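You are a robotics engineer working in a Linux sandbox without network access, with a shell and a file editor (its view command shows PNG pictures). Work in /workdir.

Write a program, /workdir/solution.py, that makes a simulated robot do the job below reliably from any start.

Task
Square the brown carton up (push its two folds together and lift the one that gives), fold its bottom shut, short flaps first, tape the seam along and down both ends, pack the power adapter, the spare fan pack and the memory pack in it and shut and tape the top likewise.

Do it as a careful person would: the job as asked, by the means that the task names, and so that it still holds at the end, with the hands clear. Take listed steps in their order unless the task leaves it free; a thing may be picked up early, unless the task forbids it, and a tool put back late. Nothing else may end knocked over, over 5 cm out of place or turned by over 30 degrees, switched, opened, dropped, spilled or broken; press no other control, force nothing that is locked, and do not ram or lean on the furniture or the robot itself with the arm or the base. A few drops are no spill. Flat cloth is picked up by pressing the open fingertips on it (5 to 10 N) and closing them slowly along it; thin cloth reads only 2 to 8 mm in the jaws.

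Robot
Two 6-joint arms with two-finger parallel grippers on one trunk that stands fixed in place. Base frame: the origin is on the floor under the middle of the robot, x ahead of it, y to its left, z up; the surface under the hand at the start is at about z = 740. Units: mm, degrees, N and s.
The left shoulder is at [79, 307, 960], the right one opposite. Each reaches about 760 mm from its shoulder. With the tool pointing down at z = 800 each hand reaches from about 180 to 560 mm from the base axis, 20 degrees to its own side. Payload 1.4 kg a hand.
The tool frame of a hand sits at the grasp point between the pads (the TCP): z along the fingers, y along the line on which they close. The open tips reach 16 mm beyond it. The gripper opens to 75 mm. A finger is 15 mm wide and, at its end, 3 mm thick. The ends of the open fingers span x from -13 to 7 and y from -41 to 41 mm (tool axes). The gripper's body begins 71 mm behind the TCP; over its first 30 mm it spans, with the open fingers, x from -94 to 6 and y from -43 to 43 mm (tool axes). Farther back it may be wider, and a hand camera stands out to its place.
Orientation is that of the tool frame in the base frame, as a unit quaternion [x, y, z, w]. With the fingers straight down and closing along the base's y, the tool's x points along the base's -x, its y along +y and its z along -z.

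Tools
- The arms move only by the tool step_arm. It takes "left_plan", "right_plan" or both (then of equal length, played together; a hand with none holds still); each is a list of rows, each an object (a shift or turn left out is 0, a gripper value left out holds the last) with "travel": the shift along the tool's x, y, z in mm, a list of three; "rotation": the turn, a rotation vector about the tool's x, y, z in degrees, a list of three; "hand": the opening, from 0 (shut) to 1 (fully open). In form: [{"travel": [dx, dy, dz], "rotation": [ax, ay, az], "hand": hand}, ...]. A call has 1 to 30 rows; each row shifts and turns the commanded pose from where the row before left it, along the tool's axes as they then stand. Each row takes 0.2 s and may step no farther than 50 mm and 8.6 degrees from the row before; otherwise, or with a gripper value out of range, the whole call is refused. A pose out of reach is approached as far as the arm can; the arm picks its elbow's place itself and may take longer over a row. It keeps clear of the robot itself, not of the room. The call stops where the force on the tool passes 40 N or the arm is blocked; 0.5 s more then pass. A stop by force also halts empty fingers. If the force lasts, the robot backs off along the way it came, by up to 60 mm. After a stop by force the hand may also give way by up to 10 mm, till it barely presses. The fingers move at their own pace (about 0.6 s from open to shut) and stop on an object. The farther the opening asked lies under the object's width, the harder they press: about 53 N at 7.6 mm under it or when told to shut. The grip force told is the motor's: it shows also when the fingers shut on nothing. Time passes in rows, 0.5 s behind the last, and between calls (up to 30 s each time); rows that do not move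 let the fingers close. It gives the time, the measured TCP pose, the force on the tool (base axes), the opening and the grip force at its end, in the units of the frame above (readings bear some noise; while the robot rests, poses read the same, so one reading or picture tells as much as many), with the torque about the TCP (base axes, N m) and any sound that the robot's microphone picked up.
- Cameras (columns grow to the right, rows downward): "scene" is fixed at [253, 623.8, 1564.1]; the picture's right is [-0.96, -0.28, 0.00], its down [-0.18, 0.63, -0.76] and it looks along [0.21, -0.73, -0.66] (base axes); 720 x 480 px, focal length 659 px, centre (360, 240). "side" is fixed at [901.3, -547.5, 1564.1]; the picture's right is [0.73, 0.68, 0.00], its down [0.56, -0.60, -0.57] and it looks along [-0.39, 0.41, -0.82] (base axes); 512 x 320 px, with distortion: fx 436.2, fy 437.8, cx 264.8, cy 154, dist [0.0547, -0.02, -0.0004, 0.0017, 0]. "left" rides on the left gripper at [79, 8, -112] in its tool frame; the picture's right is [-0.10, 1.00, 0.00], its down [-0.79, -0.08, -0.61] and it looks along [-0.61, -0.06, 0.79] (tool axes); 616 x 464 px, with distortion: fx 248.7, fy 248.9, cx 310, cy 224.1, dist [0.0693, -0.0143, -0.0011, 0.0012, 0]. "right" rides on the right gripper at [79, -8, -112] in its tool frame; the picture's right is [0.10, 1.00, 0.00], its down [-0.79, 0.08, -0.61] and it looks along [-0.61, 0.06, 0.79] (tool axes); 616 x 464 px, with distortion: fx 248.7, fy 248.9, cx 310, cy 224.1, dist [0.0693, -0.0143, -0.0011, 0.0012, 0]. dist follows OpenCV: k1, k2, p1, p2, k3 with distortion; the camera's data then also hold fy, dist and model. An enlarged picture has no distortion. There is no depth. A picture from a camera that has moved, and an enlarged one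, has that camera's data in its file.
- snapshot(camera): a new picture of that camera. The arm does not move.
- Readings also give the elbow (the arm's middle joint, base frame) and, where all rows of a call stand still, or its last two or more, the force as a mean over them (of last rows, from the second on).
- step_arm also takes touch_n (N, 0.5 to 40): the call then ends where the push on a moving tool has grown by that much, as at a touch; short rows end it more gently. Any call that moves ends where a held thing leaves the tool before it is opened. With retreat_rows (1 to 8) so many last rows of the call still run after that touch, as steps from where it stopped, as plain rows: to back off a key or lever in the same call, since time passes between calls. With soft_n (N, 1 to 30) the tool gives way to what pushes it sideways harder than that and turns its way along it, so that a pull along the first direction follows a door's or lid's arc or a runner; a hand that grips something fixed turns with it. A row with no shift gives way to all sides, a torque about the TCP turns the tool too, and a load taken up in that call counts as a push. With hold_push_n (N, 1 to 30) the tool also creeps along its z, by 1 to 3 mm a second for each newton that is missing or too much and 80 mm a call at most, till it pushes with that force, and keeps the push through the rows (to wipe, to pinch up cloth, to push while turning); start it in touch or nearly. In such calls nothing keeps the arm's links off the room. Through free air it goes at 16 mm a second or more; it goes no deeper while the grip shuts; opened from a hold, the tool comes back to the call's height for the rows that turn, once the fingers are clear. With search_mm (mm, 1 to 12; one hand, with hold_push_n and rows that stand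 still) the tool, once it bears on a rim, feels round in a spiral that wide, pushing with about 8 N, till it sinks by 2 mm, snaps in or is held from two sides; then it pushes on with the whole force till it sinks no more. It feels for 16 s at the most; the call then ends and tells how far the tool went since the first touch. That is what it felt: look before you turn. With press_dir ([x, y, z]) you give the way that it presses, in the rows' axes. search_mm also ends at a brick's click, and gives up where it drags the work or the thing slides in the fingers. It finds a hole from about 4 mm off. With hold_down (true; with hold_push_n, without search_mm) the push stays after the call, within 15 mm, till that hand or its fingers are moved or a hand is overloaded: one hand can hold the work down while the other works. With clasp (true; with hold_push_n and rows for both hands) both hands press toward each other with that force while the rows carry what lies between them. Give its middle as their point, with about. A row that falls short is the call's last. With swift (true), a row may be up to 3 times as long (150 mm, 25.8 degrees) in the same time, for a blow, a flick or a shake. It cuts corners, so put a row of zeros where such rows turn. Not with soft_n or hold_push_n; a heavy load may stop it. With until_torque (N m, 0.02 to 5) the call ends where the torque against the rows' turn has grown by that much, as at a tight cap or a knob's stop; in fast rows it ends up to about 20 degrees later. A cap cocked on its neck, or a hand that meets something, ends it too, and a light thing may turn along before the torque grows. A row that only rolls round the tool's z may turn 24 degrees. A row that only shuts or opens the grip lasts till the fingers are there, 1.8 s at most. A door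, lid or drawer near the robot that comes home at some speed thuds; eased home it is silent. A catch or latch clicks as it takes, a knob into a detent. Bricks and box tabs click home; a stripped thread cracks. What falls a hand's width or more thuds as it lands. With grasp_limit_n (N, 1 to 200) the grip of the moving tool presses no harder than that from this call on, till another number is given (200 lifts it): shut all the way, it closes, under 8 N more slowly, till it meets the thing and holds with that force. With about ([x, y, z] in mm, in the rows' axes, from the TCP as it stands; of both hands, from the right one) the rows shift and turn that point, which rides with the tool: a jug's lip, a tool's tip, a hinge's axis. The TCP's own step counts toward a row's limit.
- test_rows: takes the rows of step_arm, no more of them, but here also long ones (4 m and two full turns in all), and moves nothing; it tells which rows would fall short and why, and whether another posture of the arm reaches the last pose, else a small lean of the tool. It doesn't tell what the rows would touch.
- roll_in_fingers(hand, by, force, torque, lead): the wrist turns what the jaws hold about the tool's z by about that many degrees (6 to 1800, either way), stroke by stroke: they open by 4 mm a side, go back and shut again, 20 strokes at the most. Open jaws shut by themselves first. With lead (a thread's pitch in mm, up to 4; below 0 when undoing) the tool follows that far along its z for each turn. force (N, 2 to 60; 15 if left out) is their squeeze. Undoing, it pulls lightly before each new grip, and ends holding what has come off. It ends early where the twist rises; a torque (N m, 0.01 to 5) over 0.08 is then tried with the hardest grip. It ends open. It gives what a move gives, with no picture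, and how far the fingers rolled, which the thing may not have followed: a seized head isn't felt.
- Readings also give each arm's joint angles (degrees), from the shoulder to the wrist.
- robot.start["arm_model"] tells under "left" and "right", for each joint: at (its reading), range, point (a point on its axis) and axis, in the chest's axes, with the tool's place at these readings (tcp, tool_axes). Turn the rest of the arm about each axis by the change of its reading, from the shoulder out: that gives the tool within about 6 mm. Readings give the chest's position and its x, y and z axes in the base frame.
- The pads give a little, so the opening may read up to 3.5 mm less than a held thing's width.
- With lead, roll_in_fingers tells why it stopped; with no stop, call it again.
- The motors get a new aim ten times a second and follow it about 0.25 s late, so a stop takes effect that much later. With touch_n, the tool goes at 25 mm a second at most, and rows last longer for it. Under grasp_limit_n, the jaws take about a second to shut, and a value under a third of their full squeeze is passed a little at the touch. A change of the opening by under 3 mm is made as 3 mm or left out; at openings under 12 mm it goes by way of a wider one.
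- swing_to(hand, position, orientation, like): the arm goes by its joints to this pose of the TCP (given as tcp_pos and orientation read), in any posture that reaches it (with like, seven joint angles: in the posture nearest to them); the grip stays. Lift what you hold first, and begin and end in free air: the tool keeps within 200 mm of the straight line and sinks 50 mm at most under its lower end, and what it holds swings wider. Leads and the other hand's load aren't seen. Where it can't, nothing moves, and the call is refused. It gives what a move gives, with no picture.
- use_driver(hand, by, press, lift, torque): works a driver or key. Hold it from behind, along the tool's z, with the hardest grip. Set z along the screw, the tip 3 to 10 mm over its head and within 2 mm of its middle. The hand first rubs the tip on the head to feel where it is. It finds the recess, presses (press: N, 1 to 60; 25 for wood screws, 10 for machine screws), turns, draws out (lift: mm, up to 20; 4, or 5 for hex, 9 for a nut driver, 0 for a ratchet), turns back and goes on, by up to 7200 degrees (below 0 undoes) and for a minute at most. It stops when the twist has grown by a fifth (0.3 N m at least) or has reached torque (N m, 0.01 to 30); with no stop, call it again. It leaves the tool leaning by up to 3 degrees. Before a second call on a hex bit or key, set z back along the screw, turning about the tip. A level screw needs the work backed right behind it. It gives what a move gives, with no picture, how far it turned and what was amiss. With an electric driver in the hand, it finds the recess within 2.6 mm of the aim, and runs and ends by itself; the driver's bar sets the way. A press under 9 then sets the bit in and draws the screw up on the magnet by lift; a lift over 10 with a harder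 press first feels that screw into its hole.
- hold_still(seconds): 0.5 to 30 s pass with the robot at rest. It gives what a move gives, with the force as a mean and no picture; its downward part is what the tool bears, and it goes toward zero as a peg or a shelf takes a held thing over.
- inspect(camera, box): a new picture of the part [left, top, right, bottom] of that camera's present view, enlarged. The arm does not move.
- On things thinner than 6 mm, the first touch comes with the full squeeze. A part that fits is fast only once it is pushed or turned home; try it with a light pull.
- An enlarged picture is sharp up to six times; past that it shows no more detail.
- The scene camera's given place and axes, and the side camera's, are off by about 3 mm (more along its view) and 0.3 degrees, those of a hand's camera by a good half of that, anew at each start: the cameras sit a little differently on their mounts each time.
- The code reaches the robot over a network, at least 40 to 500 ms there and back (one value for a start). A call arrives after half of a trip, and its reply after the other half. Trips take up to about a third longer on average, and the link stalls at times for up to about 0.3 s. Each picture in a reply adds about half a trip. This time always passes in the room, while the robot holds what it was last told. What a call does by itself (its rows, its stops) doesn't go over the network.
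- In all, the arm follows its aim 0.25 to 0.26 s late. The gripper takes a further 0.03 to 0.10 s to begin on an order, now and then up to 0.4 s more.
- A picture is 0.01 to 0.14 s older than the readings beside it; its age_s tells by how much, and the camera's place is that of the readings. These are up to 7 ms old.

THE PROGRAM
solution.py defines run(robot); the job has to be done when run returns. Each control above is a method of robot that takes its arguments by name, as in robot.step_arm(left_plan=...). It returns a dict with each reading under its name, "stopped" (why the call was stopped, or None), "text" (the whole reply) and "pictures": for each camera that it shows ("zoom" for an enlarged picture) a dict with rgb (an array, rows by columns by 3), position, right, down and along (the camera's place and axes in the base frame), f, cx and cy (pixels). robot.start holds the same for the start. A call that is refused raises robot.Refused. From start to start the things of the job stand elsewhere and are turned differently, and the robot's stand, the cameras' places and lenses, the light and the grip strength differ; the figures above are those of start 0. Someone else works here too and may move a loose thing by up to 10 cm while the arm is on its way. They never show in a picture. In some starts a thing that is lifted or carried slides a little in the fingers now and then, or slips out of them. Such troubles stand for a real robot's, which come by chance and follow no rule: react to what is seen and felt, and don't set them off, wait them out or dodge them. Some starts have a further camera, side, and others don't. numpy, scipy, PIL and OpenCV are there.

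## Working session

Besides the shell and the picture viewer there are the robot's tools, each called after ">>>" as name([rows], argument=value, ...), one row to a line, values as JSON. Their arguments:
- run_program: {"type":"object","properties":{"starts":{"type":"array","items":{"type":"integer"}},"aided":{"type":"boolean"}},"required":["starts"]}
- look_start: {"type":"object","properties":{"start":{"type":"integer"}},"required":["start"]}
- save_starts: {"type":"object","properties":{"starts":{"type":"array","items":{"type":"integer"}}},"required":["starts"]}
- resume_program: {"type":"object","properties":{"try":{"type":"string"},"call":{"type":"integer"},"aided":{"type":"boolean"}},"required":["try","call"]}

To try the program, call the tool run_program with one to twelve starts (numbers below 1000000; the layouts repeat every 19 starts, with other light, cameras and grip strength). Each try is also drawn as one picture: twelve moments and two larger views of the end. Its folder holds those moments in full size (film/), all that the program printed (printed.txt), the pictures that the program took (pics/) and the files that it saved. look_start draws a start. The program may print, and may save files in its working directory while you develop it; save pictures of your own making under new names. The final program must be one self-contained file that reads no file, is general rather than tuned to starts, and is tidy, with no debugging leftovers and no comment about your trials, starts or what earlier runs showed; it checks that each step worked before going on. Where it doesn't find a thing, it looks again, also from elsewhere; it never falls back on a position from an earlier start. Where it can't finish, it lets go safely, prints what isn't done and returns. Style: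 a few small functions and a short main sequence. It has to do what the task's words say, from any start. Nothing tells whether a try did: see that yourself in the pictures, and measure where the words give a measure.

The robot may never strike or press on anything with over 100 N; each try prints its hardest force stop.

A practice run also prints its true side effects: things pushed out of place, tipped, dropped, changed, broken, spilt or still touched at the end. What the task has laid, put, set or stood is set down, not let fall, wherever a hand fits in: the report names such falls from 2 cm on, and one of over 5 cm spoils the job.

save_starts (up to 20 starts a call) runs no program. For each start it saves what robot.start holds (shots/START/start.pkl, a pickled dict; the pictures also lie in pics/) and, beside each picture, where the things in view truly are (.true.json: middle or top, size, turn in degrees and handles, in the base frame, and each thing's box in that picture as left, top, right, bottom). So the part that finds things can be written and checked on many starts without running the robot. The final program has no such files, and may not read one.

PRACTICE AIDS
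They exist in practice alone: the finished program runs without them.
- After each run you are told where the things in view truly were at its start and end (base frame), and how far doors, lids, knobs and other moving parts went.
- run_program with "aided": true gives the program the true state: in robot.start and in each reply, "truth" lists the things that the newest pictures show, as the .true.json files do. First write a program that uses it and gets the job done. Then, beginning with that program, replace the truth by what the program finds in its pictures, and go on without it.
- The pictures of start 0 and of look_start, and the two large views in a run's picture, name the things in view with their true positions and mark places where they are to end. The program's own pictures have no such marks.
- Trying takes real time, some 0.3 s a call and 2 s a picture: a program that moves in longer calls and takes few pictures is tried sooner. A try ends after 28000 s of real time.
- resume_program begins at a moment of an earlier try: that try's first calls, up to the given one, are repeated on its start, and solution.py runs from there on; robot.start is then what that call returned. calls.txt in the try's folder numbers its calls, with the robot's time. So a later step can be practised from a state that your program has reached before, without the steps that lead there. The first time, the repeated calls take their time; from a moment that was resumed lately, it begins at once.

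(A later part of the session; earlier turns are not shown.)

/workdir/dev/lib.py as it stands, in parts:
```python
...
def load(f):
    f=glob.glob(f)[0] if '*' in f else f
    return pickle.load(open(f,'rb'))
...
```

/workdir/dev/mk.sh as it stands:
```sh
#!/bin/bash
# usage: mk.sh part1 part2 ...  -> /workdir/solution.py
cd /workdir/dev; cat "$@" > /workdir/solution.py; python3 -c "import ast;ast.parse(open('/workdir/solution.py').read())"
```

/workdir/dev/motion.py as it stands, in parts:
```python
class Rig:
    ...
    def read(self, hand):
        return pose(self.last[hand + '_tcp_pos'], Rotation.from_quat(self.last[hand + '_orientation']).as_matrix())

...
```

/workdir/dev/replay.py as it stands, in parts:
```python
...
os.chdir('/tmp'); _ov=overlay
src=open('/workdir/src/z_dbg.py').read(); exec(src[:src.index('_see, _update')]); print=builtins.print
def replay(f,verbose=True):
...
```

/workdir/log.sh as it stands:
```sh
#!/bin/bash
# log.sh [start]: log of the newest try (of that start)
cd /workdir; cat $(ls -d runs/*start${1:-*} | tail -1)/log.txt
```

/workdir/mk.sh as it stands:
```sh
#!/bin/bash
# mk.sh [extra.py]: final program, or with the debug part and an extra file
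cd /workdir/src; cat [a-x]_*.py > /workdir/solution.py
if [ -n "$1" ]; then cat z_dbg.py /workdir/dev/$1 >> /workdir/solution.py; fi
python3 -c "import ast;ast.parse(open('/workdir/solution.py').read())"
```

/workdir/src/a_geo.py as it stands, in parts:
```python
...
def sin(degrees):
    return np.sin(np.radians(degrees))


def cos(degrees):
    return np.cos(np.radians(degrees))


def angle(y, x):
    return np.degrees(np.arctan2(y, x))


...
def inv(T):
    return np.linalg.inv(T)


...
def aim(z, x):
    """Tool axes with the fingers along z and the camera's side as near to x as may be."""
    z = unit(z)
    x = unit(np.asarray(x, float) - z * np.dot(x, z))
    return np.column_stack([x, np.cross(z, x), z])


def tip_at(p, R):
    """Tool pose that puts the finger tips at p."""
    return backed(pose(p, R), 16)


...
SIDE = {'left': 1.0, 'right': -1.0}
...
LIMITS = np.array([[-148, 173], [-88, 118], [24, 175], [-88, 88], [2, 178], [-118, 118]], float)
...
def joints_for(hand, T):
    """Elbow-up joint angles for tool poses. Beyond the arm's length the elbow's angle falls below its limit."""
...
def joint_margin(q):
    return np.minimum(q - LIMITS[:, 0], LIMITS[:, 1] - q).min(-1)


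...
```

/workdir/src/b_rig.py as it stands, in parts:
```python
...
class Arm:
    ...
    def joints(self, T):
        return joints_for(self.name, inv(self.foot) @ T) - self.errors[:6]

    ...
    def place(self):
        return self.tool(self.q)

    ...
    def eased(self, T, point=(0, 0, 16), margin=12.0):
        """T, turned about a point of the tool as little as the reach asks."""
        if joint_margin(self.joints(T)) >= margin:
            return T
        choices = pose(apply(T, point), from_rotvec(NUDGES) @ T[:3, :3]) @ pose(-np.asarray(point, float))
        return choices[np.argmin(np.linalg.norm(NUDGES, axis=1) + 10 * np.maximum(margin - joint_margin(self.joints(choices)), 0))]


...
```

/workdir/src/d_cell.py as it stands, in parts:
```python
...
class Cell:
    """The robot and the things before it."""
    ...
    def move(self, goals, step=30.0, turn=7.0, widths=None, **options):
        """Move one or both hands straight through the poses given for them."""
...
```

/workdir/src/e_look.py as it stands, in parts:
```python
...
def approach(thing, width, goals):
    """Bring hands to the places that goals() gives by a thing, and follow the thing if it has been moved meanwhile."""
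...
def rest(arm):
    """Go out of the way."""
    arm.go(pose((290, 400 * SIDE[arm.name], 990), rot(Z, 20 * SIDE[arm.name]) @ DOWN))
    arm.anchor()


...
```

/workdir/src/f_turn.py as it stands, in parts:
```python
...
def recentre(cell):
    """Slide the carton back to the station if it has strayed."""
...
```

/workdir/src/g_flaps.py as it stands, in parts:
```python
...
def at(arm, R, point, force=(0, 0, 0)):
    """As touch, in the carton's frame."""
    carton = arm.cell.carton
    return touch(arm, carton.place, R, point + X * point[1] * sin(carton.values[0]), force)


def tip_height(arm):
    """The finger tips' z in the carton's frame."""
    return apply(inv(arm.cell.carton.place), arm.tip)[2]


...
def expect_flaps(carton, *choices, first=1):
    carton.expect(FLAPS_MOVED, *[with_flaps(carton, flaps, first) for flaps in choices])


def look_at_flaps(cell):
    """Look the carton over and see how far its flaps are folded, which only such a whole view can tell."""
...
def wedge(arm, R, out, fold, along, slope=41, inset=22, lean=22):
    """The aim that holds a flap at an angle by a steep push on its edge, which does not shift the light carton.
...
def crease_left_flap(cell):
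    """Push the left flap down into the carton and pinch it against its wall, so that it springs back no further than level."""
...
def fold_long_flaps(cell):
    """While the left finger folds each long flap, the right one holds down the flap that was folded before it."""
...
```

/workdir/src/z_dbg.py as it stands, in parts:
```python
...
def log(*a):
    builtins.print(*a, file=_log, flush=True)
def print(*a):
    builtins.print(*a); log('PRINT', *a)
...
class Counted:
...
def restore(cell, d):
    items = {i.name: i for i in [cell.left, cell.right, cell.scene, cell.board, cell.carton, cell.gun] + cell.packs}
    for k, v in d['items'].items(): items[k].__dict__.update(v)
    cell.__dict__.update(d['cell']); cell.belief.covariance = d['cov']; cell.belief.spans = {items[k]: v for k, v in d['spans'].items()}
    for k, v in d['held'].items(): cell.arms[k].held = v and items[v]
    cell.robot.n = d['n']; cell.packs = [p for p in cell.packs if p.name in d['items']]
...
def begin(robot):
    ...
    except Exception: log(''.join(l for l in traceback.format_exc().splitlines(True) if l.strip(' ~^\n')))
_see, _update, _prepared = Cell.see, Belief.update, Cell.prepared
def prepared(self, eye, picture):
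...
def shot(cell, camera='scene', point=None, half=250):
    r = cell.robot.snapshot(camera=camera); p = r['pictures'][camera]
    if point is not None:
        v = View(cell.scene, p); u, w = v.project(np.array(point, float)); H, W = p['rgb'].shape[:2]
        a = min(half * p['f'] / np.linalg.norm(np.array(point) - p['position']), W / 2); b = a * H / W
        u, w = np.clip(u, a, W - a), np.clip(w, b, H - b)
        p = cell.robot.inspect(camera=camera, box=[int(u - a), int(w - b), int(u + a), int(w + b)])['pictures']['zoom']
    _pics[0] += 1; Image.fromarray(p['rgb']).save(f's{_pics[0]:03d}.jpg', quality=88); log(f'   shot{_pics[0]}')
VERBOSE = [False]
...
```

```bash
cd /workdir && ls dev/src_bak_094; sed -n 1,200p dev/src_bak_094/g_flaps.py | grep -v '^$' | sed -n 1,110p
```

```text
a_geo.py
b_rig.py
c_vision.py
d_cell.py
e_look.py
f_square.py
f_turn.py
g_flaps.py
h_pack.py
i_tape.py
j_main.py
z_dbg.py
# ---------------------------------------------------------------- shutting the flaps
STAGES = ((0, 0, 0, 0), (30, 0, 0, 0), (92, 0, 0, 0), (92, 42, 0, 0), (92, 85, 50, 0), (92, 85, 50, 50), (90, 90, 90, 90))
def at(arm, R, point, force=(0, 0, 0)):
    """As touch, in the carton's frame."""
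    carton = arm.cell.carton
    return touch(arm, carton.place, R, point + X * point[1] * sin(carton.values[0]), force)
def expect_flaps(carton, *choices):
    """The angles of the upper flaps are near one of these sets, else as they were, else at any stage of their folding."""
    guesses = [(carton.place, np.r_[carton.values[0], flaps, carton.values[5:]]) for flaps in (*choices, carton.values[1:5], *STAGES)]
    carton.expect(np.r_[6, 6, 0.7, 0.6, 0.6, 3, 3, np.full(4, 10.0), np.full(4, 2.0)], *guesses)
def wedge(arm, R, out, fold, along, slope=41, inset=22, lean=22):
    """The aim that holds a flap at an angle by a steep push on its edge, which does not shift the light carton.
    out is the way that the flap's wall faces; slope is that of the finger's flank, inset how far the tip lies past the edge."""
    hinge, spring = (111.75 * out + 41.5 * Z, 240) if out[0] else (76.7 * out + 45.5 * Z, 420)
    flank, lean = max(fold, slope), np.clip(90 - fold, 0, lean)
    point = hinge + 76 * (Z * cos(fold) - out * sin(fold)) + along * np.abs(np.cross(out, Z))
    point += inset * (out * sin(flank) - Z * cos(flank)) + 4 * (out * cos(flank) + Z * sin(flank))
    force = spring * np.clip(0.4 + fold / 25, 0, 1) / ((76 if fold < slope else 76 - inset) * max(sin(fold + lean), 0.3))
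    return at(arm, R, point, -force * (out * sin(lean) + Z * cos(lean)))
def fold_short(cell, out):
    arm, R = cell.right, aim(0.47 * out + (0, -0.05, -1), Y)
    approach(cell.carton, 0, lambda: {arm: at(arm, R, 130 * out + (0, 15, 165))})
    arm.move(at(arm, R, 132 * out + (0, 15, 105)), step=15)
    arm.move(*[wedge(arm, R, out, fold, 15) for fold in np.arange(0, 91, 7.5)], step=8)
    arm.move(wedge(arm, R, out, 70, 15), at(arm, R, 100 * out + (0, 15, 100)), at(arm, R, 105 * out + (0, 15, 160)), step=15)
def crease_left_flap(cell):
    """Push the left flap down into the carton and pinch it against its wall, so that it springs back no further than level."""
    arm, carton, R = cell.right, cell.carton, aim(-Z, Y)
    entry = 164 - 76 * sin(min(carton.values[1], 32))
    def jaws(x, z, force=0):
        return at(arm, R, (x, 22, z), (0, 0, -force))
    approach(carton, 75, lambda: {arm: jaws(entry, 160)})
    arm.move(jaws(entry, 100), step=15)
    arm.move(jaws(120, 88), jaws(102, 72, 2), jaws(98, 58, 3), jaws(96, 45, 4), jaws(96, 25, 4), step=8)
    if apply(inv(carton.place), arm.tip)[2] < 36:
        arm.move(jaws(96, 5, 4), step=8)
        for width in (45, 10):
            arm.move(*[jaws(116 - width / 2, 3, 4)] * 4, step=4, width=width, grasp_limit_n=30)
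        arm.move(*[jaws(96, 10)] * 3, step=8, width=75)
        expect_flaps(carton, (92, *carton.values[2:5]))
    arm.move(jaws(96, 50), jaws(100, 155), step=12)
def fold_long(cell, out):
    """The left finger folds a long flap down and stays on it. Returns the poses by which it leaves."""
    arm, R = cell.left, aim(0.45 * out + (-0.8, 0, -0.42), -Z)
    folds = [wedge(arm, R, out, fold, 55, 58, 20, 16) for fold in np.arange(0, 91, 7.5)]
    arm.go(at(arm, R, 97 * out + (65, 0, 165)), 0)
    arm.move(at(arm, R, 99 * out + (55, 0, 125)), step=15)
    arm.move(*folds, step=8)
    return folds[8], at(arm, R, 50 * out + (55, 0, 115)), at(arm, R, 40 * out + (100, 0, 155))
def fold_long_flaps(cell):
    """While the left finger folds each long flap, the right one holds down the flap that was folded before it."""
    left, right, carton, R = cell.left, cell.right, cell.carton, aim((0, -0.3, -1), Y)
    look_over(cell)
    approach(carton, 0, lambda: {right: at(right, R, (-95, -22, 160))})
    right.move(at(right, R, (-95, -22, 110)), step=15)
    right.move(*[wedge(right, R, -X, fold, -22, 0, 18) for fold in (40, 60, 80, 95)], step=8)
    leaving = fold_long(cell, Y)
    expect_flaps(carton, (90, 85, 50, 50), (90, 85, 50, carton.values[4]))
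    right.move(at(right, R, (-60, -22, 70)), at(right, R, (-60, 25, 70)), wedge(right, R, Y, 90, -60, 0, 24), step=10)
    left.move(*leaving, step=10)
    left.move(*fold_long(cell, -Y), step=10)
    right.move(at(right, R, (-60, 38, 75)), at(right, R, (-60, 50, 150)), step=10)
def shut_flaps(cell):
    """Fold the short flaps, then the long ones over them. These stay ajar till they are taped.
    A short flap jams in a skewed carton, but squares it as it springs back."""
    carton = cell.carton
    rest(cell.left)
    expect_flaps(carton)
    for turn in range(12):
        if not glance(carton, cell.scene, cell.right):
            find(cell.right, carton, 380, (0.3, 0.8, -1))
        skew, left, right, *long = carton.values[:5]
        if min(long) > 38:
            return
        recentre(cell)
        if left < 15 or left < 60 and abs(skew) > 3.5 + turn:
            fold_short(cell, X)
            expect_flaps(carton, (30, right, *long))
        elif left < 80:
            crease_left_flap(cell)
        elif right < 28:
            fold_short(cell, -X)
            expect_flaps(carton, (left, 42, *long))
        else:
            fold_long_flaps(cell)
    raise Trouble('the flaps do not stay folded')
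```

```bash
cd /workdir && for s in 096_start109 096_start111 091_start76; do echo $s; awk '/CHECKPOINT standing/{p=1} /CHECKPOINT shut /{p=0} p' runs/$s/log.txt | grep -v '^see' | cut -c1-150 | head -24; done
```

```text
096_start109
CHECKPOINT standing 123 t 231.4
[129] r 137,11,108 F0,-1,1 | 435,-100,869 y133 t0 4,0,0,0,-2
[130] r 94,16,62 F3,1,6 | 445,-112,869 y133 t0 4,46,0,-1,-2
[131] r 134,9,156 F0,1,-2 | 454,-126,869 y133 t0 6,21,0,-2,-2
[138] r 146,20,100 F0,0,0 w75 | 454,-126,869 y133 t0 6,21,0,-2,-2
[139] r 99,22,26 F1,0,5 w75 | 452,-128,869 y131 t0 2,112,0,-2,-1
[140] r 96,22,6 F1,0,3 w75 | 452,-128,869 y131 t0 2,128,0,-2,-2
[141] r 91,23,-1 F0,0,1 w44 | 453,-127,869 y131 t0 1,139,0,-2,-2
      [142] stopped in row 8 (right hand): the held thing left the tool; the commanded pose is now the measured one
[143] r 109,24,-2 F-1,0,3 w10 | 458,-126,869 y133 t0 0,172,0,-2,-1
[144] r 97,24,7 F-1,1,0 w75 | 458,-127,869 y133 t0 0,128,0,-2,-1
[145] r 100,22,150 F1,3,-3 w75 | 456,-125,869 y133 t0 1,95,0,-1,-1
[149] r -144,11,108 F2,5,-2 | 456,-125,869 y133 t0 1,95,0,-1,-1
[150] r -95,13,62 F-1,0,8 | 446,-113,869 y133 t0 0,95,46,-1,-1
[151] r -141,13,155 F0,2,-2 | 435,-101,869 y133 t0 2,95,20,-1,-2
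[157] r -99,-25,114 F-1,-2,2 | 435,-101,869 y133 t0 2,95,20,-1,-2
[158] r -68,-23,42 F-4,-3,6 | 435,-100,869 y133 t0 2,95,97,-1,-2
[160] l 53,100,128 F1,0,0 | 435,-100,869 y133 t0 2,95,97,-1,-2
[162] l 51,19,49 F0,0,8 | 436,-99,869 y133 t0 2,95,97,90,-2
[163] r -60,31,49 F0,2,9 | 435,-100,869 y133 t0 2,95,90,90,-2
[164] l 94,39,154 F0,0,1 | 435,-100,869 y133 t0 2,95,90,90,-2
[166] l 46,-104,128 F0,0,0 | 435,-100,869 y133 t0 2,95,90,90,-2
[168] l 50,-25,49 F1,0,8 | 433,-102,869 y133 t0 2,95,90,90,90
[169] l 92,-44,155 F0,-1,-1 | 434,-102,869 y133 t0 2,95,90,90,49
096_start111
CHECKPOINT standing 144 t 279.9
[150] r 140,11,107 F0,-2,2 | 480,-77,869 y133 t0 5,0,0,0,-1
[151] r 95,12,60 F4,2,7 | 490,-88,869 y133 t0 0,44,0,0,-1
[152] r 140,5,157 F0,-3,1 | 501,-104,869 y135 t0 4,19,0,-1,-1
[159] r 147,21,104 F-2,-2,1 w75 | 501,-104,869 y135 t0 4,19,0,-1,-1
[160] r 100,23,26 F1,1,3 w75 | 503,-106,869 y135 t0 2,108,0,-1,-1
[161] r 99,22,7 F0,-2,4 w75 | 504,-106,869 y135 t0 2,125,0,-1,-1
[162] r 92,23,-1 F0,5,1 w43 | 501,-104,869 y134 t0 2,136,0,-1,-1
      [163] stopped in row 8 (right hand): the held thing left the tool; the commanded pose is now the measured one
[164] r 110,23,-4 F-1,0,3 w9 | 506,-104,870 y135 t0 1,172,0,-1,-1
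[165] r 98,24,7 F1,1,1 w75 | 505,-102,869 y135 t0 3,125,0,-1,-1
[166] r 101,24,151 F0,-1,-1 w75 | 505,-102,869 y135 t0 3,115,0,-1,-1
[170] r -140,14,107 F1,1,-1 | 505,-102,869 y135 t0 3,115,0,-1,-1
[171] r -90,15,61 F-2,0,6 | 497,-93,869 y135 t0 3,102,48,-1,-1
[172] r -132,13,154 F0,0,0 | 487,-83,869 y134 t0 3,95,22,-1,-1
[178] r -98,-24,114 F-1,-3,2 | 487,-83,869 y134 t0 3,95,22,-1,-1
[179] r -65,-21,37 F-2,-2,5 | 487,-82,869 y134 t0 2,95,102,-1,-1
[181] l 57,101,127 F-1,0,1 | 486,-82,869 y134 t0 2,95,102,-1,-1
[183] l 53,19,50 F0,-1,8 | 488,-81,869 y134 t0 2,95,102,90,-1
[184] r -57,29,47 F1,0,10 | 488,-81,869 y134 t0 2,95,90,90,-1
[185] l 97,41,154 F0,-1,0 | 488,-81,869 y134 t0 2,95,90,90,-1
[187] l 47,-101,128 F0,1,0 | 488,-81,869 y134 t0 2,95,90,90,-1
[189] l 51,-21,49 F0,-1,8 | 486,-83,869 y134 t0 2,95,90,90,90
[190] l 94,-43,154 F1,0,-1 | 486,-83,869 y134 t0 2,95,90,90,49
091_start76
CHECKPOINT standing 120 t 229.4
[127] r 135,14,107 F0,-1,2 | 434,-103,869 y133 t0 6,0,0,0,-2
[128] r 90,18,64 F5,0,8 | 439,-108,869 y133 t0 6,46,0,-3,-2
[129] r 127,13,155 F-2,-3,1 | 446,-117,869 y133 t0 6,21,0,-2,-2
[135] r 133,11,106 F0,1,0 | 446,-117,869 y133 t0 6,21,0,-2,-2
[136] r 97,13,57 F3,-2,9 | 458,-130,869 y135 t0 4,46,0,-2,-2
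[137] r 138,5,157 F0,1,-1 | 466,-141,869 y135 t0 6,22,0,-2,-2
[145] l 113,-4,-23 F7,1,-2 r -112,0,-27 F-8,-1,0 | 435,-113,872 y134 t1 11,22,0,-2,?
[146] l 150,-6,33 F0,0,0 r -145,1,33 F-2,-2,0 | 435,-112,869 y135 t0 11,22,0,-2,-2
[154] r 133,12,107 F1,3,-2 | 435,-112,869 y135 t0 11,22,0,-2,-2
[155] r 93,13,62 F3,-1,8 | 440,-121,869 y135 t0 6,45,0,-3,-2
[156] r 138,3,155 F-2,-2,2 | 453,-137,869 y137 t0 6,23,0,-2,-2
[162] r 140,19,100 F0,3,-1 w74 | 453,-137,869 y137 t0 6,23,0,-2,-2
[163] r 99,20,24 F0,-1,4 w74 | 450,-136,869 y136 t0 2,111,0,-2,-2
[164] r 97,20,3 F0,-1,2 w75 | 450,-136,869 y136 t0 2,128,0,-2,-2
[165] r 92,22,-1 F0,1,3 w44 | 449,-134,869 y136 t0 1,138,0,-2,-2
      [166] stopped in row 8 (right hand): the held thing left the tool; the commanded pose is now the measured one
[167] r 111,22,-3 F0,0,1 w10 | 453,-137,869 y137 t0 1,172,0,-2,-2
[168] r 99,22,8 F1,1,1 w75 | 453,-137,869 y137 t0 1,126,0,-2,-2
[169] r 103,20,152 F0,-2,1 w75 | 452,-136,869 y136 t0 1,95,0,-2,-2
[175] r -133,11,112 F-1,-1,1 | 452,-136,869 y136 t0 1,95,0,-2,-2
[176] r -62,12,45 F-1,-2,4 | 451,-134,869 y136 t0 0,95,90,-1,-2
[177] r -107,11,159 F2,4,-2 | 451,-134,869 y136 t0 0,95,44,-1,-2
[185] r -95,-24,114 F2,3,-2 | 451,-134,869 y136 t0 0,95,44,-1,-2
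```

```bash
cd /workdir && for s in 092_start111 096_start111 096_start108 096_start113; do echo $s; awk '/CHECKPOINT standing/{p=1} /CHECKPOINT shut /{p=0} p' runs/$s/log.txt | grep -E '^see|^\[[0-9]+\] r -?(1[2-4][0-9]|[5-9][0-9]),1?[0-9],' | cut -c1-150 | head -19; done; diff <(cat dev/src_bak_094/[abcde]_*.py) <(cat src/[abcde]_*.py)
```

```text
092_start111
see61 scene carton NO
see62 right carton 0.99/86 d6.1 at [482.4 -77.4 868.9] [ 5.  0.  1.  1. -1. -0. -1. -1.  1.]
see63 scene carton 0.89/183 d3.5 at [483.3 -76.7 868.8] [ 5.  1.  1.  1.  1. -0. -1.  0.  1.]
see64 right carton 0.96/198 d2.5 at [483.  -76.1 868.7] [ 5.  0.  1. -1.  0. -0. -1.  0.  1.]
[120] r 133,17,108 F0,1,0 | 
[121] r 68,18,52 F-1,-2,5 | 
see65 scene carton 0.91/170 d3.4 at [487.4 -80.5 868.7] [ 3. 92.  2. -0. -0. -0. -1. -0.  1.]
see66 right carton 0.99/123 d3.0 at [487.9 -81.1 868.7] [ 3. 92.  3. -1. -0. -0. -1. -0.  1.]
see67 scene carton 0.94/145 d3.1 at [487.8 -80.9 868.6] [ 3. 92.  3. -2. -0.  0. -1. -0.  1.]
see68 right carton 0.95/194 d1.8 at [487.8 -81.1 868.6] [ 3. 92.  1. -2. -0.  0. -1. -0.  0.]
[128] r -129,14,106 F-1,-2,1 | 
[129] r -59,13,47 F-1,-2,5 | 
see69 scene carton 0.99/165 d3.4 at [485.8 -78.  868.6] [ 2. 92. 42. -1. -0.  0. -1. -0.  0.]
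see70 right carton 0.93/167 d2.0 at [485.9 -79.2 868.8] [ 2. 92. 43. -2. -0.  0. -1.  0.  0.]
see71 left carton 0.92/133 d2.3 at [484.7 -80.9 868.4] [ 2. 92. 43. -1. -1.  0. -1.  1.  0.]
see72 scene carton 0.99/170 d2.7 at [485.6 -79.1 868.4] [ 2. 92. 43. -1. -1.  0. -1.  1.  0.]
see73 right carton 0.91/202 d1.6 at [485.8 -79.4 868.6] [ 2. 92. 44. -1. -1. -0. -1.  1.  0.]
[144] r -57,11,51 F-1,-4,11 | 
see74 scene carton 0.93/148 d3.4 at [498.6 -67.8 868.5] [-2. 90. 85. 50. -1.  0. -0.  1.  0.]
096_start111
see61 scene carton 0.91/188 d3.3 err 4,1,-1,0 T 5,0,0,0,-1 E 5,0,1,0,-1
see62 right carton 0.95/213 d2.1 err 3,1,-1,0 T 5,0,0,0,-1 E 5,0,1,0,-1
[150] r 140,11,107 F0,-2,2 | 480,-77,869 y133 t0 5,0,0,0,-1
[151] r 95,12,60 F4,2,7 | 490,-88,869 y133 t0 0,44,0,0,-1
[152] r 140,5,157 F0,-3,1 | 501,-104,869 y135 t0 4,19,0,-1,-1
see63 scene carton 0.91/174 d3.7 err 3,2,-1,0 T 4,19,0,-1,-1 E 4,20,3,0,-1
see64 right carton 0.95/130 d2.9 err 3,1,-1,0 T 4,19,0,-1,-1 E 5,19,3,-1,-1
see65 scene carton 0.91/174 d3.0 err 3,1,-1,0 T 4,19,0,-1,-1 E 5,19,4,-1,-1
see66 right carton 0.95/174 d2.4 err 3,0,-1,0 T 4,19,0,-1,-1 E 5,19,2,-1,-1
see67 scene carton 0.89/137 d3.6 err 3,-1,-1,0 T 3,115,0,-1,-1 E 3,92,2,-1,-1
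see68 right carton 0.94/189 d2.0 err 3,-1,-1,0 T 3,115,0,-1,-1 E 3,92,0,-2,-1
[170] r -140,14,107 F1,1,-1 | 505,-102,869 y135 t0 3,115,0,-1,-1
[171] r -90,15,61 F-2,0,6 | 497,-93,869 y135 t0 3,102,48,-1,-1
[172] r -132,13,154 F0,0,0 | 487,-83,869 y134 t0 3,95,22,-1,-1
see69 left carton 0.94/130 d3.0 err 3,-3,0,0 T 3,95,22,-1,-1 E 3,92,23,-2,-1
see70 scene carton 0.95/174 d3.0 err 3,0,-1,0 T 3,95,22,-1,-1 E 2,92,23,-1,-1
see71 right carton 0.95/199 d2.1 err 3,0,-1,0 T 3,95,22,-1,-1 E 3,92,23,-2,-1
see72 left carton 0.95/179 d2.3 err 4,-2,-1,0 T 2,95,89,53,49 E 3,92,85,53,48
096_start108
see46 scene carton 0.98/123 d3.4 err 3,-2,-1,0 T 6,0,0,0,-1 E 6,-2,2,1,-1
see47 right carton 0.98/222 d2.2 err 2,-1,-1,0 T 6,0,0,0,-1 E 6,-2,3,1,0
[114] r 137,15,106 F-1,-2,1 | 427,-110,869 y133 t0 6,0,0,0,-1
[115] r 84,19,62 F2,-3,10 | 435,-118,869 y133 t0 5,55,0,-2,-1
[116] r 120,14,158 F-1,-3,1 | 438,-122,869 y133 t0 3,26,0,-1,-1
see48 left carton 0.98/134 d4.1 err -1,-2,-1,0 T 3,26,0,-1,-1 E 4,30,-1,-1,-1
see49 left carton 0.99/139 d2.1 err 1,-2,-1,0 T 3,26,0,-1,-1 E 4,30,-1,-2,-1
see50 scene carton 0.99/99 d3.7 err 2,-1,-1,0 T 3,26,0,-1,-1 E 4,30,1,-1,-1
see51 right carton 0.98/192 d2.0 err 1,0,0,0 T 3,26,0,-1,-1 E 4,25,0,-1,-1
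[128] r 140,16,107 F-1,-1,0 | 438,-122,869 y133 t0 3,26,0,-1,-1
[129] r 66,16,47 F-1,-1,4 | 443,-128,869 y134 t0 2,84,0,-1,-1
see52 scene carton 0.92/79 d5.0 err 1,1,0,1 T 2,42,0,-1,-1 E 3,30,0,0,0
see53 right carton 0.94/137 d3.2 err 0,1,0,0 T 2,42,0,-1,-1 E 2,38,2,-1,0
see54 scene carton 0.92/80 d4.0 err 1,1,0,1 T 2,42,0,-1,-1 E 2,38,2,-1,0
see55 right carton 0.95/143 d2.7 err 1,0,0,0 T 2,42,0,-1,-1 E 2,39,2,-1,0
see56 scene carton 0.98/126 d4.3 err 1,0,0,0 T 2,95,0,-1,-1 E 2,92,1,-1,0
see57 right carton 0.93/226 d1.9 err 0,1,0,0 T 2,95,0,-1,-1 E 2,92,0,-2,0
[148] r -137,14,106 F0,0,0 | 446,-128,869 y135 t0 2,95,0,-1,-1
[149] r -60,13,44 F-2,-4,4 | 446,-128,869 y135 t0 2,95,89,-1,-2
096_start113
see47 scene carton 0.98/143 d4.6 err 2,1,-1,0 T 7,0,0,0,-1 E 6,-1,1,1,0
see48 right carton 0.95/242 d2.0 err 2,1,-1,0 T 7,0,0,0,-1 E 6,-1,1,1,-1
[99] r 140,15,105 F-1,0,0 | 422,-112,869 y133 t0 7,0,0,0,-1
[100] r 86,17,63 F1,-1,9 | 426,-118,869 y133 t0 5,52,0,-2,-1
[101] r 125,11,156 F0,1,-2 | 434,-128,869 y134 t0 5,24,0,-2,-1
see49 left carton 0.94/127 d5.0 err -1,-2,-1,0 T 5,24,0,-2,-1 E 5,30,-3,0,-1
see50 left carton 0.89/164 d2.3 err 0,-4,0,0 T 5,24,0,-2,-1 E 5,91,-1,0,-1
see51 scene carton 0.89/118 d4.4 err 0,-1,0,0 T 5,24,0,-2,-1 E 5,91,-1,0,-1
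see52 right carton 0.92/182 d2.2 err 1,1,0,0 T 5,24,0,-2,-1 E 5,91,-2,0,-1
[113] r 139,14,108 F1,2,-1 | 434,-128,869 y134 t0 5,24,0,-2,-1
[114] r 78,15,60 F0,0,8 | 440,-135,869 y135 t0 4,64,0,-2,-1
[115] r 120,14,156 F2,2,-2 | 442,-137,869 y135 t0 4,31,0,-2,-1
see53 scene carton 0.93/128 d4.5 err 0,1,-1,0 T 4,31,0,-2,-1 E 4,91,-1,-1,-1
see54 right carton 0.95/148 d3.2 err 0,2,-1,0 T 4,31,0,-2,-1 E 4,94,-1,-1,-1
see55 scene carton 0.98/112 d4.5 err 1,1,-1,0 T 2,94,0,-2,-1 E 2,92,0,-1,-1
see56 right carton 0.90/232 d1.9 err 1,1,-1,0 T 2,94,0,-2,-1 E 2,92,0,-2,0
[130] r -139,15,109 F-1,-2,1 | 444,-136,869 y135 t0 2,94,0,-2,-1
[131] r -83,13,59 F-2,-1,7 | 434,-127,869 y136 t0 2,94,57,-2,-1
[132] r -128,12,156 F2,4,-1 | 426,-120,869 y135 t0 2,94,26,-2,-1
127a128,131
> def lattice(xs, ys, z):
>     return np.stack(np.meshgrid(xs, ys, z), -1)[:, :, 0]
> 
> 
634c638
<     grid = middle[:3, 3] + np.stack(np.broadcast_arrays(steps[None], steps[:, None], 0), -1)
---
>     grid = middle[:3, 3] + lattice(steps, steps, 0)
928,929c932
<             spots = np.stack(np.meshgrid(np.arange(-160, 161, 16), np.arange(-420, 421, 20), 0), -1)[:, :, 0]
<             pixels = view.project(apply(self.board.place, spots))
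---
>             pixels = view.project(apply(self.board.place, lattice(range(-160, 161, 16), range(-420, 421, 20), 0)))
```

```bash
cd /workdir && cat > dev/x6.py <<'E'

def fold_short_flaps(cell):
    carton, axes = cell.carton, {cell.left: aim((-1, 0, -1.2), -Z), cell.right: aim((0.2, -0.3, -1), Y)}

    def tips(*points):
        return {arm: [at(arm, R, (SIDE[arm.name] * x, 0, z)) for x, z in points] for arm, R in axes.items()}
    approach(carton, 0, lambda: {arm: T for arm, (T,) in tips((142, 165)).items()})
    cell.move(tips((142, 100)), step=15)
    for a in (0, 32, 64):
        cell.move({arm: [wedge(arm, R, SIDE[arm.name] * X, fold, 0, 0, 20, 45) for fold in range(a, a + 32, 10)] for arm, R in axes.items()}, step=8)
    shot(cell, 'scene', carton.place[:3, 3])
    cell.move(tips((75, 70), (100, 100), (110, 160)), step=15)
    expect_flaps(carton, (42, 42))
def go(cell):
    recentre(cell); rest(cell.left)
    fold_short_flaps(cell); rest(cell.left); log('CREASED', crease_left_flap(cell)); fold_long_flaps(cell); look_at_flaps(cell)
def run(robot):
    cell = begin(robot); VERBOSE[0] = True
    try: go(cell)
    except Exception: log(traceback.format_exc())
E
./mk.sh x6.py; grep "CHECKPOINT standing" runs/096*/log.txt
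```

```text
runs/096_start105/log.txt:CHECKPOINT standing 131 t 256.9
runs/096_start107/log.txt:CHECKPOINT standing 95 t 191.6
runs/096_start108/log.txt:CHECKPOINT standing 108 t 198.3
runs/096_start109/log.txt:CHECKPOINT standing 123 t 231.4
runs/096_start110/log.txt:CHECKPOINT standing 90 t 186.1
runs/096_start111/log.txt:CHECKPOINT standing 144 t 279.9
runs/096_start112/log.txt:CHECKPOINT standing 93 t 192.3
runs/096_start113/log.txt:CHECKPOINT standing 93 t 179.1
```

>>> resume_program(try="096_start111", call=144, aided=true)

```text
start 111: the program ran to its end; ended at 371 s after 41 calls; force stops 0; side effects: none; picture: runs/097_start111/film.png
truly, at the start (base frame, mm): brown carton middle [529.0, -128.0, 750.0], turned -95.0 degrees; power adapter middle [643.0, 33.0, 763.0], turned -86.0 degrees; brown carton inside top [490.0, -125.0, 826.0], turned -95.0 degrees; spare fan pack middle [667.0, 137.0, 761.0], turned 150.0 degrees; memory pack middle [549.0, 171.0, 758.0], turned -50.0 degrees; brown carton back bottom flap middle [432.0, -270.0, 759.0], turned to 0.0 degrees (shut 90.0, open 0.0); brown carton front bottom flap middle [445.0, -121.0, 750.0], turned to 0.0 degrees (shut 90.0, open 0.0); brown carton right bottom flap middle [432.0, -305.0, 752.0], turned to -0.0 degrees (shut 90.0, open 0.0); brown carton left bottom flap middle [453.0, -86.0, 756.0], turned to 0.0 degrees (shut 90.0, open 0.0); brown carton back wall middle [515.0, -278.0, 759.0], turned to 178.0 degrees (shut 90.0, open 0.0); brown carton right wall middle [512.0, -313.0, 752.0], turned to 2.0 degrees (shut 90.0, open 0.0); brown carton left wall middle [532.0, -93.0, 756.0], turned to 2.0 degrees (shut 90.0, open 0.0); grey work board middle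 [554.0, -230.0, 744.0], turned -89.0 degrees; brown carton back top flap middle [599.0, -285.0, 759.0], turned to 0.0 degrees (shut 90.0, open 0.0); brown carton front top flap middle [612.0, -136.0, 750.0], turned to 0.0 degrees (shut 90.0, open 0.0); brown carton right top flap middle [592.0, -320.0, 752.0], turned to -0.0 degrees (shut 90.0, open 0.0)
truly, at the end (base frame, mm): brown carton middle [407.0, -130.0, 869.0], turned -12.0 degrees; power adapter middle [432.0, 156.0, 763.0], turned -170.0 degrees; spare fan pack middle [629.0, 179.0, 761.0], turned 103.0 degrees; memory pack middle [528.0, 155.0, 758.0], turned 8.0 degrees; brown carton front bottom flap middle [407.0, -130.0, 953.0], turned to -1.3 degrees (shut 90.0, open 0.0); brown carton left bottom flap middle [353.0, -51.0, 949.0], turned to 1.3 degrees (shut 90.0, open 0.0); brown carton left wall middle [352.0, -51.0, 869.0], turned to 56.4 degrees (shut 90.0, open 0.0); brown carton right bottom flap middle [567.0, -98.0, 949.0], turned to 4.8 degrees (shut 90.0, open 0.0); brown carton back bottom flap middle [515.0, -20.0, 953.0], turned to -1.4 degrees (shut 90.0, open 0.0); brown carton front top flap middle [407.0, -129.0, 786.0], turned to 0.5 degrees (shut 90.0, open 0.0); brown carton right wall middle [570.0, -100.0, 869.0], turned to 56.4 degrees (shut 90.0, open 0.0); brown carton left top flap middle [352.0, -51.0, 790.0], turned to 0.0 degrees (shut 90.0, open 0.0); brown carton back wall middle [515.0, -21.0, 869.0], turned to 123.6 degrees (shut 90.0, open 0.0); brown carton right top flap middle [570.0, -100.0, 790.0], turned to -0.1 degrees (shut 90.0, open 0.0); grey work board middle [554.0, -230.0, 744.0], turned -89.0 degrees; brown carton back top flap middle [515.0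, -22.0, 786.0], turned to 0.7 degrees (shut 90.0, open 0.0)
truly, parts that move: brown carton back bottom flap turns from 90 (shut) to 0 (open) degrees: 0 at the start, -14 to 0 on the way, -1.4 at the end; brown carton front bottom flap turns from 90 (shut) to 0 (open) degrees: 0 at the start, -9 to 0 on the way, -1.3 at the end; brown carton right bottom flap turns from 90 (shut) to 0 (open) degrees: -0 at the start, -0 to 16.9 on the way, 4.8 at the end; brown carton left bottom flap turns from 90 (shut) to 0 (open) degrees: 0 at the start, 0 to 13.6 on the way, 1.3 at the end; brown carton back wall turns from 90 (shut) to 0 (open) degrees: 178 at the start, 45 to 178 on the way, 123.6 at the end; brown carton right wall turns from 90 (shut) to 0 (open) degrees: 2 at the start, 2 to 135 on the way, 56.4 at the end; brown carton left wall turns from 90 (shut) to 0 (open) degrees: 2 at the start, 2 to 135 on the way, 56.4 at the end; brown carton back top flap turns from 90 (shut) to 0 (open) degrees: 0 at the start, 0 to 0.9 on the way, 0.7 at the end
```

```bash
cd /workdir && ./log.sh | cut -c1-170
```

```text
RESUMED /workdir/runs/096_start111/cp_standing.pkl
see1 scene carton 0.96/182 d3.3 err 4,1,-1,0 T 5,0,0,0,-1 E 5,0,1,0,-1
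see2 left carton 0.95/119 d2.1 err 4,-2,0,0 T 5,0,0,0,-1 E 5,0,2,1,-1
see3 right carton 0.88/106 d3.0 err 4,-1,0,0 T 5,0,0,0,-1 E 5,0,2,1,-1
[152] l 138,-2,100 F0,-1,1 r -144,-4,104 F3,3,-2 | 480,-77,869 y133 t0 5,0,0,0,-1
[153] l 106,-8,73 F6,0,0 r -104,0,85 F-4,3,0 | 479,-79,869 y133 t0 7,14,13,0,-1
[154] l 61,-51,52 F6,-1,1 r -100,12,68 F-2,3,3 | 452,-86,871 y154 t1 46,12,9,-8,-7
[155] l 49,-45,44 F8,-3,11 r -92,18,45 F-2,2,4 | 454,-81,869 y158 t0 59,12,17,-9,-14
   shot4
[158] l 67,-65,155 F1,0,-2 r -112,60,155 F0,0,0 | 461,-76,869 y168 t0 34,1,5,-1,-1
see5 scene carton NO
see6 right carton NO
see7 right carton NO
see8 right carton NO
see9 scene carton NO
see10 right carton NO
see11 right carton NO
see12 scene carton NO
see13 right carton NO
see14 right carton NO
see15 scene carton 0.70/97 d5.8 err -25,17,0,-1 T 34,1,5,-1,-1 E 6,42,42,3,14
see16 right carton NO
see17 right carton NO
see18 scene carton NO
TROUBLE the carton is not found < find approach crease_left_flap go <module> _run_code _run_module_as_main
Traceback (most recent call last):
  File "solution.py", line 2105, in run
    try: go(cell)
         ~~^^^^^^
  File "solution.py", line 2102, in go
    fold_short_flaps(cell); rest(cell.left); log('CREASED', crease_left_flap(cell)); fold_long_flaps(cell); look_at_flaps(cell)
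                                                            ~~~~~~~~~~~~~~~~^^^^^^
  File "solution.py", line 1407, in crease_left_flap
    approach(cell.carton, 75, lambda: {arm: jaws(146, 160)})
    ~~~~~~~~^^^^^^^^^^^^^^^^^^^^^^^^^^^^^^^^^^^^^^^^^^^^^^^^
  File "solution.py", line 1049, in approach
    find(next(iter(arms)), thing, 220 + 0.8 * thing.radius)
    ~~~~^^^^^^^^^^^^^^^^^^^^^^^^^^^^^^^^^^^^^^^^^^^^^^^^^^^
  File "solution.py", line 1021, in find
    raise Trouble(f'the {thing.name} is not found')
<run_path>.Trouble: the carton is not found
```

```bash
cd /workdir && cat > dev/x6.py <<'E'

def fold_short(cell, out, start=140, **k):
    arm, carton, R = cell.right, cell.carton, aim(0.47 * out + (0, -0.05, -1), Y)
    index, sprung = (1, 30) if out[0] > 0 else (2, 42)
    approach(carton, 0, lambda: {arm: at(arm, R, 138 * out + (0, 15, 165))})
    arm.move(at(arm, R, start * out + (0, 15, 105)), step=15)
    for a in np.arange(0, 91, 15):
        arm.move(*[wedge(arm, R, out, fold, 15, **k) for fold in (max(a - 7.5, 0), a)], step=8)
    folded = tip_height(arm) < 80
    arm.move(wedge(arm, R, out, 70, 15), at(arm, R, 100 * out + (0, 15, 100)), at(arm, R, 105 * out + (0, 15, 160)), step=15)
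    expect_flaps(carton, max(carton.values[index], sprung) if folded else 0, sprung, first=index)
    return folded
def go(cell):
    recentre(cell); rest(cell.left)
    fold_short(cell, X); log('CREASED', crease_left_flap(cell)); fold_short(cell, -X)
def run(robot):
    cell = begin(robot); VERBOSE[0] = True
    try: go(cell)
    except Exception: log(traceback.format_exc())
E
./mk.sh x6.py
```

```text
(no output)
```

>>> resume_program(try="096_start109", call=123, aided=true)

```text
start 109: the program ran to its end; ended at 292 s after 37 calls; force stops 0; side effects: none; picture: runs/098_start109/film.png
truly, at the start (base frame, mm): brown carton middle [480.0, -155.0, 750.0], turned -90.0 degrees; power adapter middle [550.0, 10.0, 763.0], turned 119.0 degrees; brown carton inside top [440.0, -155.0, 826.0], turned -90.0 degrees; spare fan pack middle [359.0, 22.0, 761.0], turned 127.0 degrees; memory pack middle [514.0, 159.0, 758.0], turned -58.0 degrees; brown carton front bottom flap middle [396.0, -155.0, 750.0], turned to 0.0 degrees (shut 90.0, open 0.0); brown carton left bottom flap middle [400.0, -120.0, 756.0], turned to 0.0 degrees (shut 90.0, open 0.0); brown carton back bottom flap middle [396.0, -305.0, 759.0], turned to 0.0 degrees (shut 90.0, open 0.0); brown carton left wall middle [480.0, -120.0, 756.0], turned to 2.0 degrees (shut 90.0, open 0.0); brown carton back wall middle [480.0, -305.0, 759.0], turned to 178.0 degrees (shut 90.0, open 0.0); grey work board middle [510.0, -230.0, 744.0], turned -90.0 degrees; brown carton left top flap middle [560.0, -120.0, 756.0], turned to 0.0 degrees (shut 90.0, open 0.0); brown carton front top flap middle [564.0, -155.0, 750.0], turned to 0.0 degrees (shut 90.0, open 0.0); brown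 carton back top flap middle [564.0, -305.0, 759.0], turned to 0.0 degrees (shut 90.0, open 0.0); red tape gun middle [506.0, -538.0, 777.0], turned 6.0 degrees
truly, at the end (base frame, mm): brown carton middle [365.0, -133.0, 869.0], turned -46.0 degrees; power adapter middle [577.0, 55.0, 763.0], turned 88.0 degrees; brown carton inside top [420.0, -80.0, 909.0], turned -46.0 degrees; spare fan pack middle [387.0, 104.0, 761.0], turned 127.0 degrees; memory pack middle [510.0, 181.0, 758.0], turned -88.0 degrees; brown carton right bottom flap middle [490.0, -152.0, 947.0], turned to 21.0 degrees (shut 90.0, open 0.0); brown carton front bottom flap middle [364.0, -134.0, 953.0], turned to -1.4 degrees (shut 90.0, open 0.0); brown carton right wall middle [500.0, -162.0, 869.0], turned to 87.8 degrees (shut 90.0, open 0.0); brown carton back bottom flap middle [480.0, -30.0, 953.0], turned to -1.5 degrees (shut 90.0, open 0.0); brown carton back wall middle [479.0, -31.0, 869.0], turned to 92.2 degrees (shut 90.0, open 0.0); brown carton left bottom flap middle [370.0, -29.0, 908.0], turned to 95.4 degrees (shut 90.0, open 0.0); brown carton right top flap middle [499.0, -162.0, 790.0], turned to -0.0 degrees (shut 90.0, open 0.0); brown carton front top flap middle [365.0, -133.0, 786.0], turned to 0.7 degrees (shut 90.0, open 0.0); brown carton left wall middle [345.0, -1.0, 869.0], turned to 87.8 degrees (shut 90.0, open 0.0); grey work board middle [510.0, -230.0, 744.0], turned -90.0 degrees; brown carton back top flap middle [479.0, -31.0, 786.0], turned to 1.0 degrees (shut 90.0, open 0.0)
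truly, parts that move: brown carton front bottom flap turns from 90 (shut) to 0 (open) degrees: 0 at the start, -3.6 to 0 on the way, -1.4 at the end; brown carton left bottom flap turns from 90 (shut) to 0 (open) degrees: 0 at the start, 0 to 172 on the way, 95.4 at the end; brown carton back bottom flap turns from 90 (shut) to 0 (open) degrees: 0 at the start, -11.1 to 0 on the way, -1.5 at the end; brown carton left wall turns from 90 (shut) to 0 (open) degrees: 2 at the start, 2 to 135 on the way, 87.8 at the end; brown carton back wall turns from 90 (shut) to 0 (open) degrees: 178 at the start, 45 to 178 on the way, 92.2 at the end; brown carton left top flap turns from 90 (shut) to 0 (open) degrees: 0 at the start, 0 to 0 on the way, 0 at the end; brown carton front top flap turns from 90 (shut) to 0 (open) degrees: 0 at the start, 0 to 3.8 on the way, 0.7 at the end; brown carton back top flap turns from 90 (shut) to 0 (open) degrees: 0 at the start, 0 to 1 on the way, 1 at the end
```

```bash
cd /workdir && ./log.sh | cut -c1-170
```

```text
RESUMED /workdir/runs/096_start109/cp_standing.pkl
see1 scene carton 1.00/69 d5.9 err 4,-1,0,0 T 4,0,0,0,-2 E 4,-1,2,0,-1
see2 right carton 0.95/212 d2.6 err 3,1,-1,0 T 4,0,0,0,-2 E 3,-1,2,0,-1
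[129] r 137,11,108 F0,-2,2 | 435,-100,869 y133 t0 4,0,0,0,-2
[130] r 124,13,98 F1,4,1 | 435,-100,869 y133 t0 4,3,0,0,-2
[131] r 112,13,98 F2,-3,6 | 438,-103,869 y133 t0 5,13,0,0,-2
[132] r 99,14,94 F2,2,3 | 438,-104,869 y133 t0 5,23,0,0,-2
[133] r 86,16,85 F3,-2,6 | 439,-104,869 y133 t0 5,34,0,0,-2
[134] r 82,17,80 F3,2,5 | 439,-104,869 y133 t0 5,41,0,-1,-2
[135] r 76,17,71 F2,0,6 | 439,-104,869 y133 t0 5,54,0,-2,-2
[136] r 76,17,64 F1,2,7 | 439,-104,869 y133 t0 4,63,0,-4,-2
[137] r 110,11,155 F0,1,0 | 440,-106,869 y133 t0 4,31,0,-2,-2
see3 scene carton 0.90/62 d7.4 err 5,1,-1,1 T 4,31,0,-2,-2 E 4,30,2,0,0
see4 right carton 0.97/153 d3.4 err 4,0,0,0 T 4,31,0,-2,-2 E 4,29,2,-1,-1
[141] r 146,19,100 F0,2,0 w75 | 440,-106,869 y133 t0 4,31,0,-2,-2
[142] r 99,21,27 F1,0,3 w75 | 439,-107,869 y132 t0 2,111,0,-2,-2
[143] r 97,20,6 F1,0,3 w75 | 439,-107,869 y132 t0 2,128,0,-2,-2
[144] r 90,22,-1 F-1,-4,2 w47 | 439,-106,869 y132 t0 2,137,0,-2,-2
      [145] stopped in row 8 (right hand): the held thing left the tool; the commanded pose is now the measured one
[146] r 110,23,-2 F-1,0,2 w10 | 442,-107,869 y133 t0 0,172,0,-1,-1
[147] r 96,23,8 F0,2,0 w75 | 442,-106,869 y133 t0 0,127,0,-1,-1
[148] r 99,20,149 F0,-2,1 w75 | 440,-105,869 y133 t0 2,96,0,-1,-1
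CREASED True
see5 scene carton 0.93/100 d5.8 err 5,-1,0,0 T 2,96,0,-1,-1 E 3,92,3,-1,-1
see6 right carton 0.95/232 d2.0 err 5,-1,-1,0 T 2,96,0,-1,-1 E 2,92,0,-1,-2
[152] r -143,10,104 F0,-2,1 | 440,-105,869 y133 t0 2,96,0,-1,-1
[153] r -129,11,96 F-1,2,2 | 440,-105,869 y133 t0 2,96,3,-1,-1
[154] r -113,11,93 F-3,-3,6 | 439,-103,869 y133 t0 2,96,14,-1,-1
[155] r -111,11,92 F-4,-1,3 | 432,-95,869 y133 t0 2,95,17,-1,-1
[156] r -89,11,79 F-2,-2,5 | 432,-95,869 y133 t0 2,95,36,-1,-1
[157] r -88,11,75 F-3,-2,4 | 432,-95,869 y133 t0 2,95,40,-1,-1
[158] r -90,12,68 F-4,-3,7 | 432,-95,869 y133 t0 2,95,43,-1,-1
[159] r -94,12,61 F-3,-1,8 | 432,-95,869 y133 t0 2,95,46,-1,-2
[160] r -136,16,155 F1,4,-2 | 422,-82,869 y134 t0 2,95,21,-1,-2
```

```bash
cd /workdir && cat > dev/t41.py <<'E'
exec(open('/workdir/dev/lib.py').read())
for f in ('096_start109','096_start111','096_start107','096_start105'):
    d=load(f'/workdir/runs/{f}/cp_standing.pkl'); C=d['items']['carton']['place']
    for out in (X,-X):
        o=[]
        for lean in (25,32,38,44,50):
            R=aim(sin(lean)*out+(0,-0.05,-cos(lean)),Y)
            T=np.array([C@tip_at(p*out+(0,15,z),R) for p,z in ((138,165),(135,100),(90,95),(75,80))])
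            o.append(round(joint_margin(joints_for('right',T)).min()))
        print(f,C[:3,3],out[0],o)
E
python3 dev/t41.py
```

```text
096_start109 [440.8 -99.8 868.6] 1.0 [-28, -29, -29, -31, -33]
096_start109 [440.8 -99.8 868.6] -1.0 [-24, -12, 4, 13, 20]
096_start111 [484.1 -77.3 868.6] 1.0 [-48, -47, -47, -46, -47]
096_start111 [484.1 -77.3 868.6] -1.0 [-57, -45, -34, -24, -14]
096_start107 [ 419.8 -112.4  868.4] 1.0 [-14, -14, -15, -16, -18]
096_start107 [ 419.8 -112.4  868.4] -1.0 [-6, 5, 13, 19, 26]
096_start105 [ 420.3 -113.3  868.3] 1.0 [-14, -15, -15, -17, -19]
096_start105 [ 420.3 -113.3  868.3] -1.0 [-8, 5, 12, 19, 25]
```

```bash
cd /workdir && cat > dev/t41.py <<'E'
exec(open('/workdir/dev/lib.py').read())
src=open('/workdir/src/z_dbg.py').read(); os_=__import__('os'); os_.chdir('/tmp'); exec(src[:src.index('_see, _update')]); print=builtins.print
for f in ('096_start109','096_start111','096_start107'):
    st=load(f'/workdir/runs/{f}/cp_standing.pkl'); c=Cell(Counted(type('R',(),dict(start=st['cell']['last'],Refused=None)))); restore(c,st); C=c.carton.place; arm=c.right
    for out in (X,-X):
        for lean in (25,42):
            R=aim(sin(lean)*out+(0,-0.05,-cos(lean)),Y); o=[]
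            for p,z in ((138,165),(135,100),(90,95),(75,80),(58,45)):
                T=C@tip_at(p*out+(0,15,z),R); q=arm.joints(T); E=inv(C)@arm.eased(T)
                o.append(f"j{np.argmin(np.minimum(q-LIMITS[:,0],LIMITS[:,1]-q))} l{angle(E[:3,2]@out,-E[2,2]):.0f} s{angle(E[1,2],-E[2,2]):.0f} r{angle(E[0,0],E[1,0]):.0f}")
            print(f[-3:],out[0],lean,' | '.join(o))
E
python3 dev/t41.py
```

```text
109 1.0 25 j3 l27 s-17 r1 | j3 l22 s-7 r1 | j3 l26 s-10 r1 | j3 l22 s-7 r1 | j3 l25 s-3 r1
109 1.0 42 j3 l42 s-20 r12 | j3 l43 s-11 r2 | j3 l38 s-15 r12 | j3 l36 s-11 r1 | j3 l43 s-11 r2
109 -1.0 25 j2 l32 s-11 r-2 | j3 l25 s-3 r-1 | j3 l25 s-3 r-1 | j3 l25 s-3 r-1 | j3 l25 s-3 r-1
109 -1.0 42 j3 l42 s-4 r-2 | j3 l42 s-4 r-2 | j3 l42 s-4 r-2 | j3 l42 s-4 r-2 | j3 l42 s-4 r-2
111 1.0 25 j2 l22 s-25 r11 | j3 l27 s-17 r1 | j2 l21 s-18 r11 | j2 l27 s-17 r1 | j2 l22 s-14 r1
111 1.0 42 j2 l40 s-29 r12 | j3 l42 s-20 r12 | j3 l43 s-27 r12 | j2 l39 s-22 r12 | j2 l35 s-18 r11
111 -1.0 25 j2 l35 s-21 r-13 | j2 l32 s-11 r-2 | j2 l32 s-11 r-2 | j2 l25 s-10 r-1 | j3 l29 s-7 r-1
111 -1.0 42 j2 l49 s-12 r-3 | j2 l46 s-8 r-2 | j3 l42 s-4 r-2 | j3 l42 s-4 r-2 | j3 l42 s-4 r-2
107 1.0 25 j3 l21 s-25 r11 | j3 l22 s-14 r1 | j3 l17 s-14 r11 | j3 l24 s-15 r11 | j3 l18 s-10 r0
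107 1.0 42 j3 l40 s-29 r12 | j3 l42 s-20 r12 | j3 l39 s-22 r12 | j3 l39 s-22 r12 | j3 l35 s-18 r11
107 -1.0 25 j3 l31 s-16 r-12 | j3 l29 s-7 r-1 | j3 l29 s-7 r-1 | j3 l25 s-3 r-1 | j3 l25 s-3 r-1
107 -1.0 42 j3 l46 s-8 r-2 | j3 l42 s-4 r-2 | j3 l42 s-4 r-2 | j3 l42 s-4 r-2 | j3 l42 s-4 r-2
```

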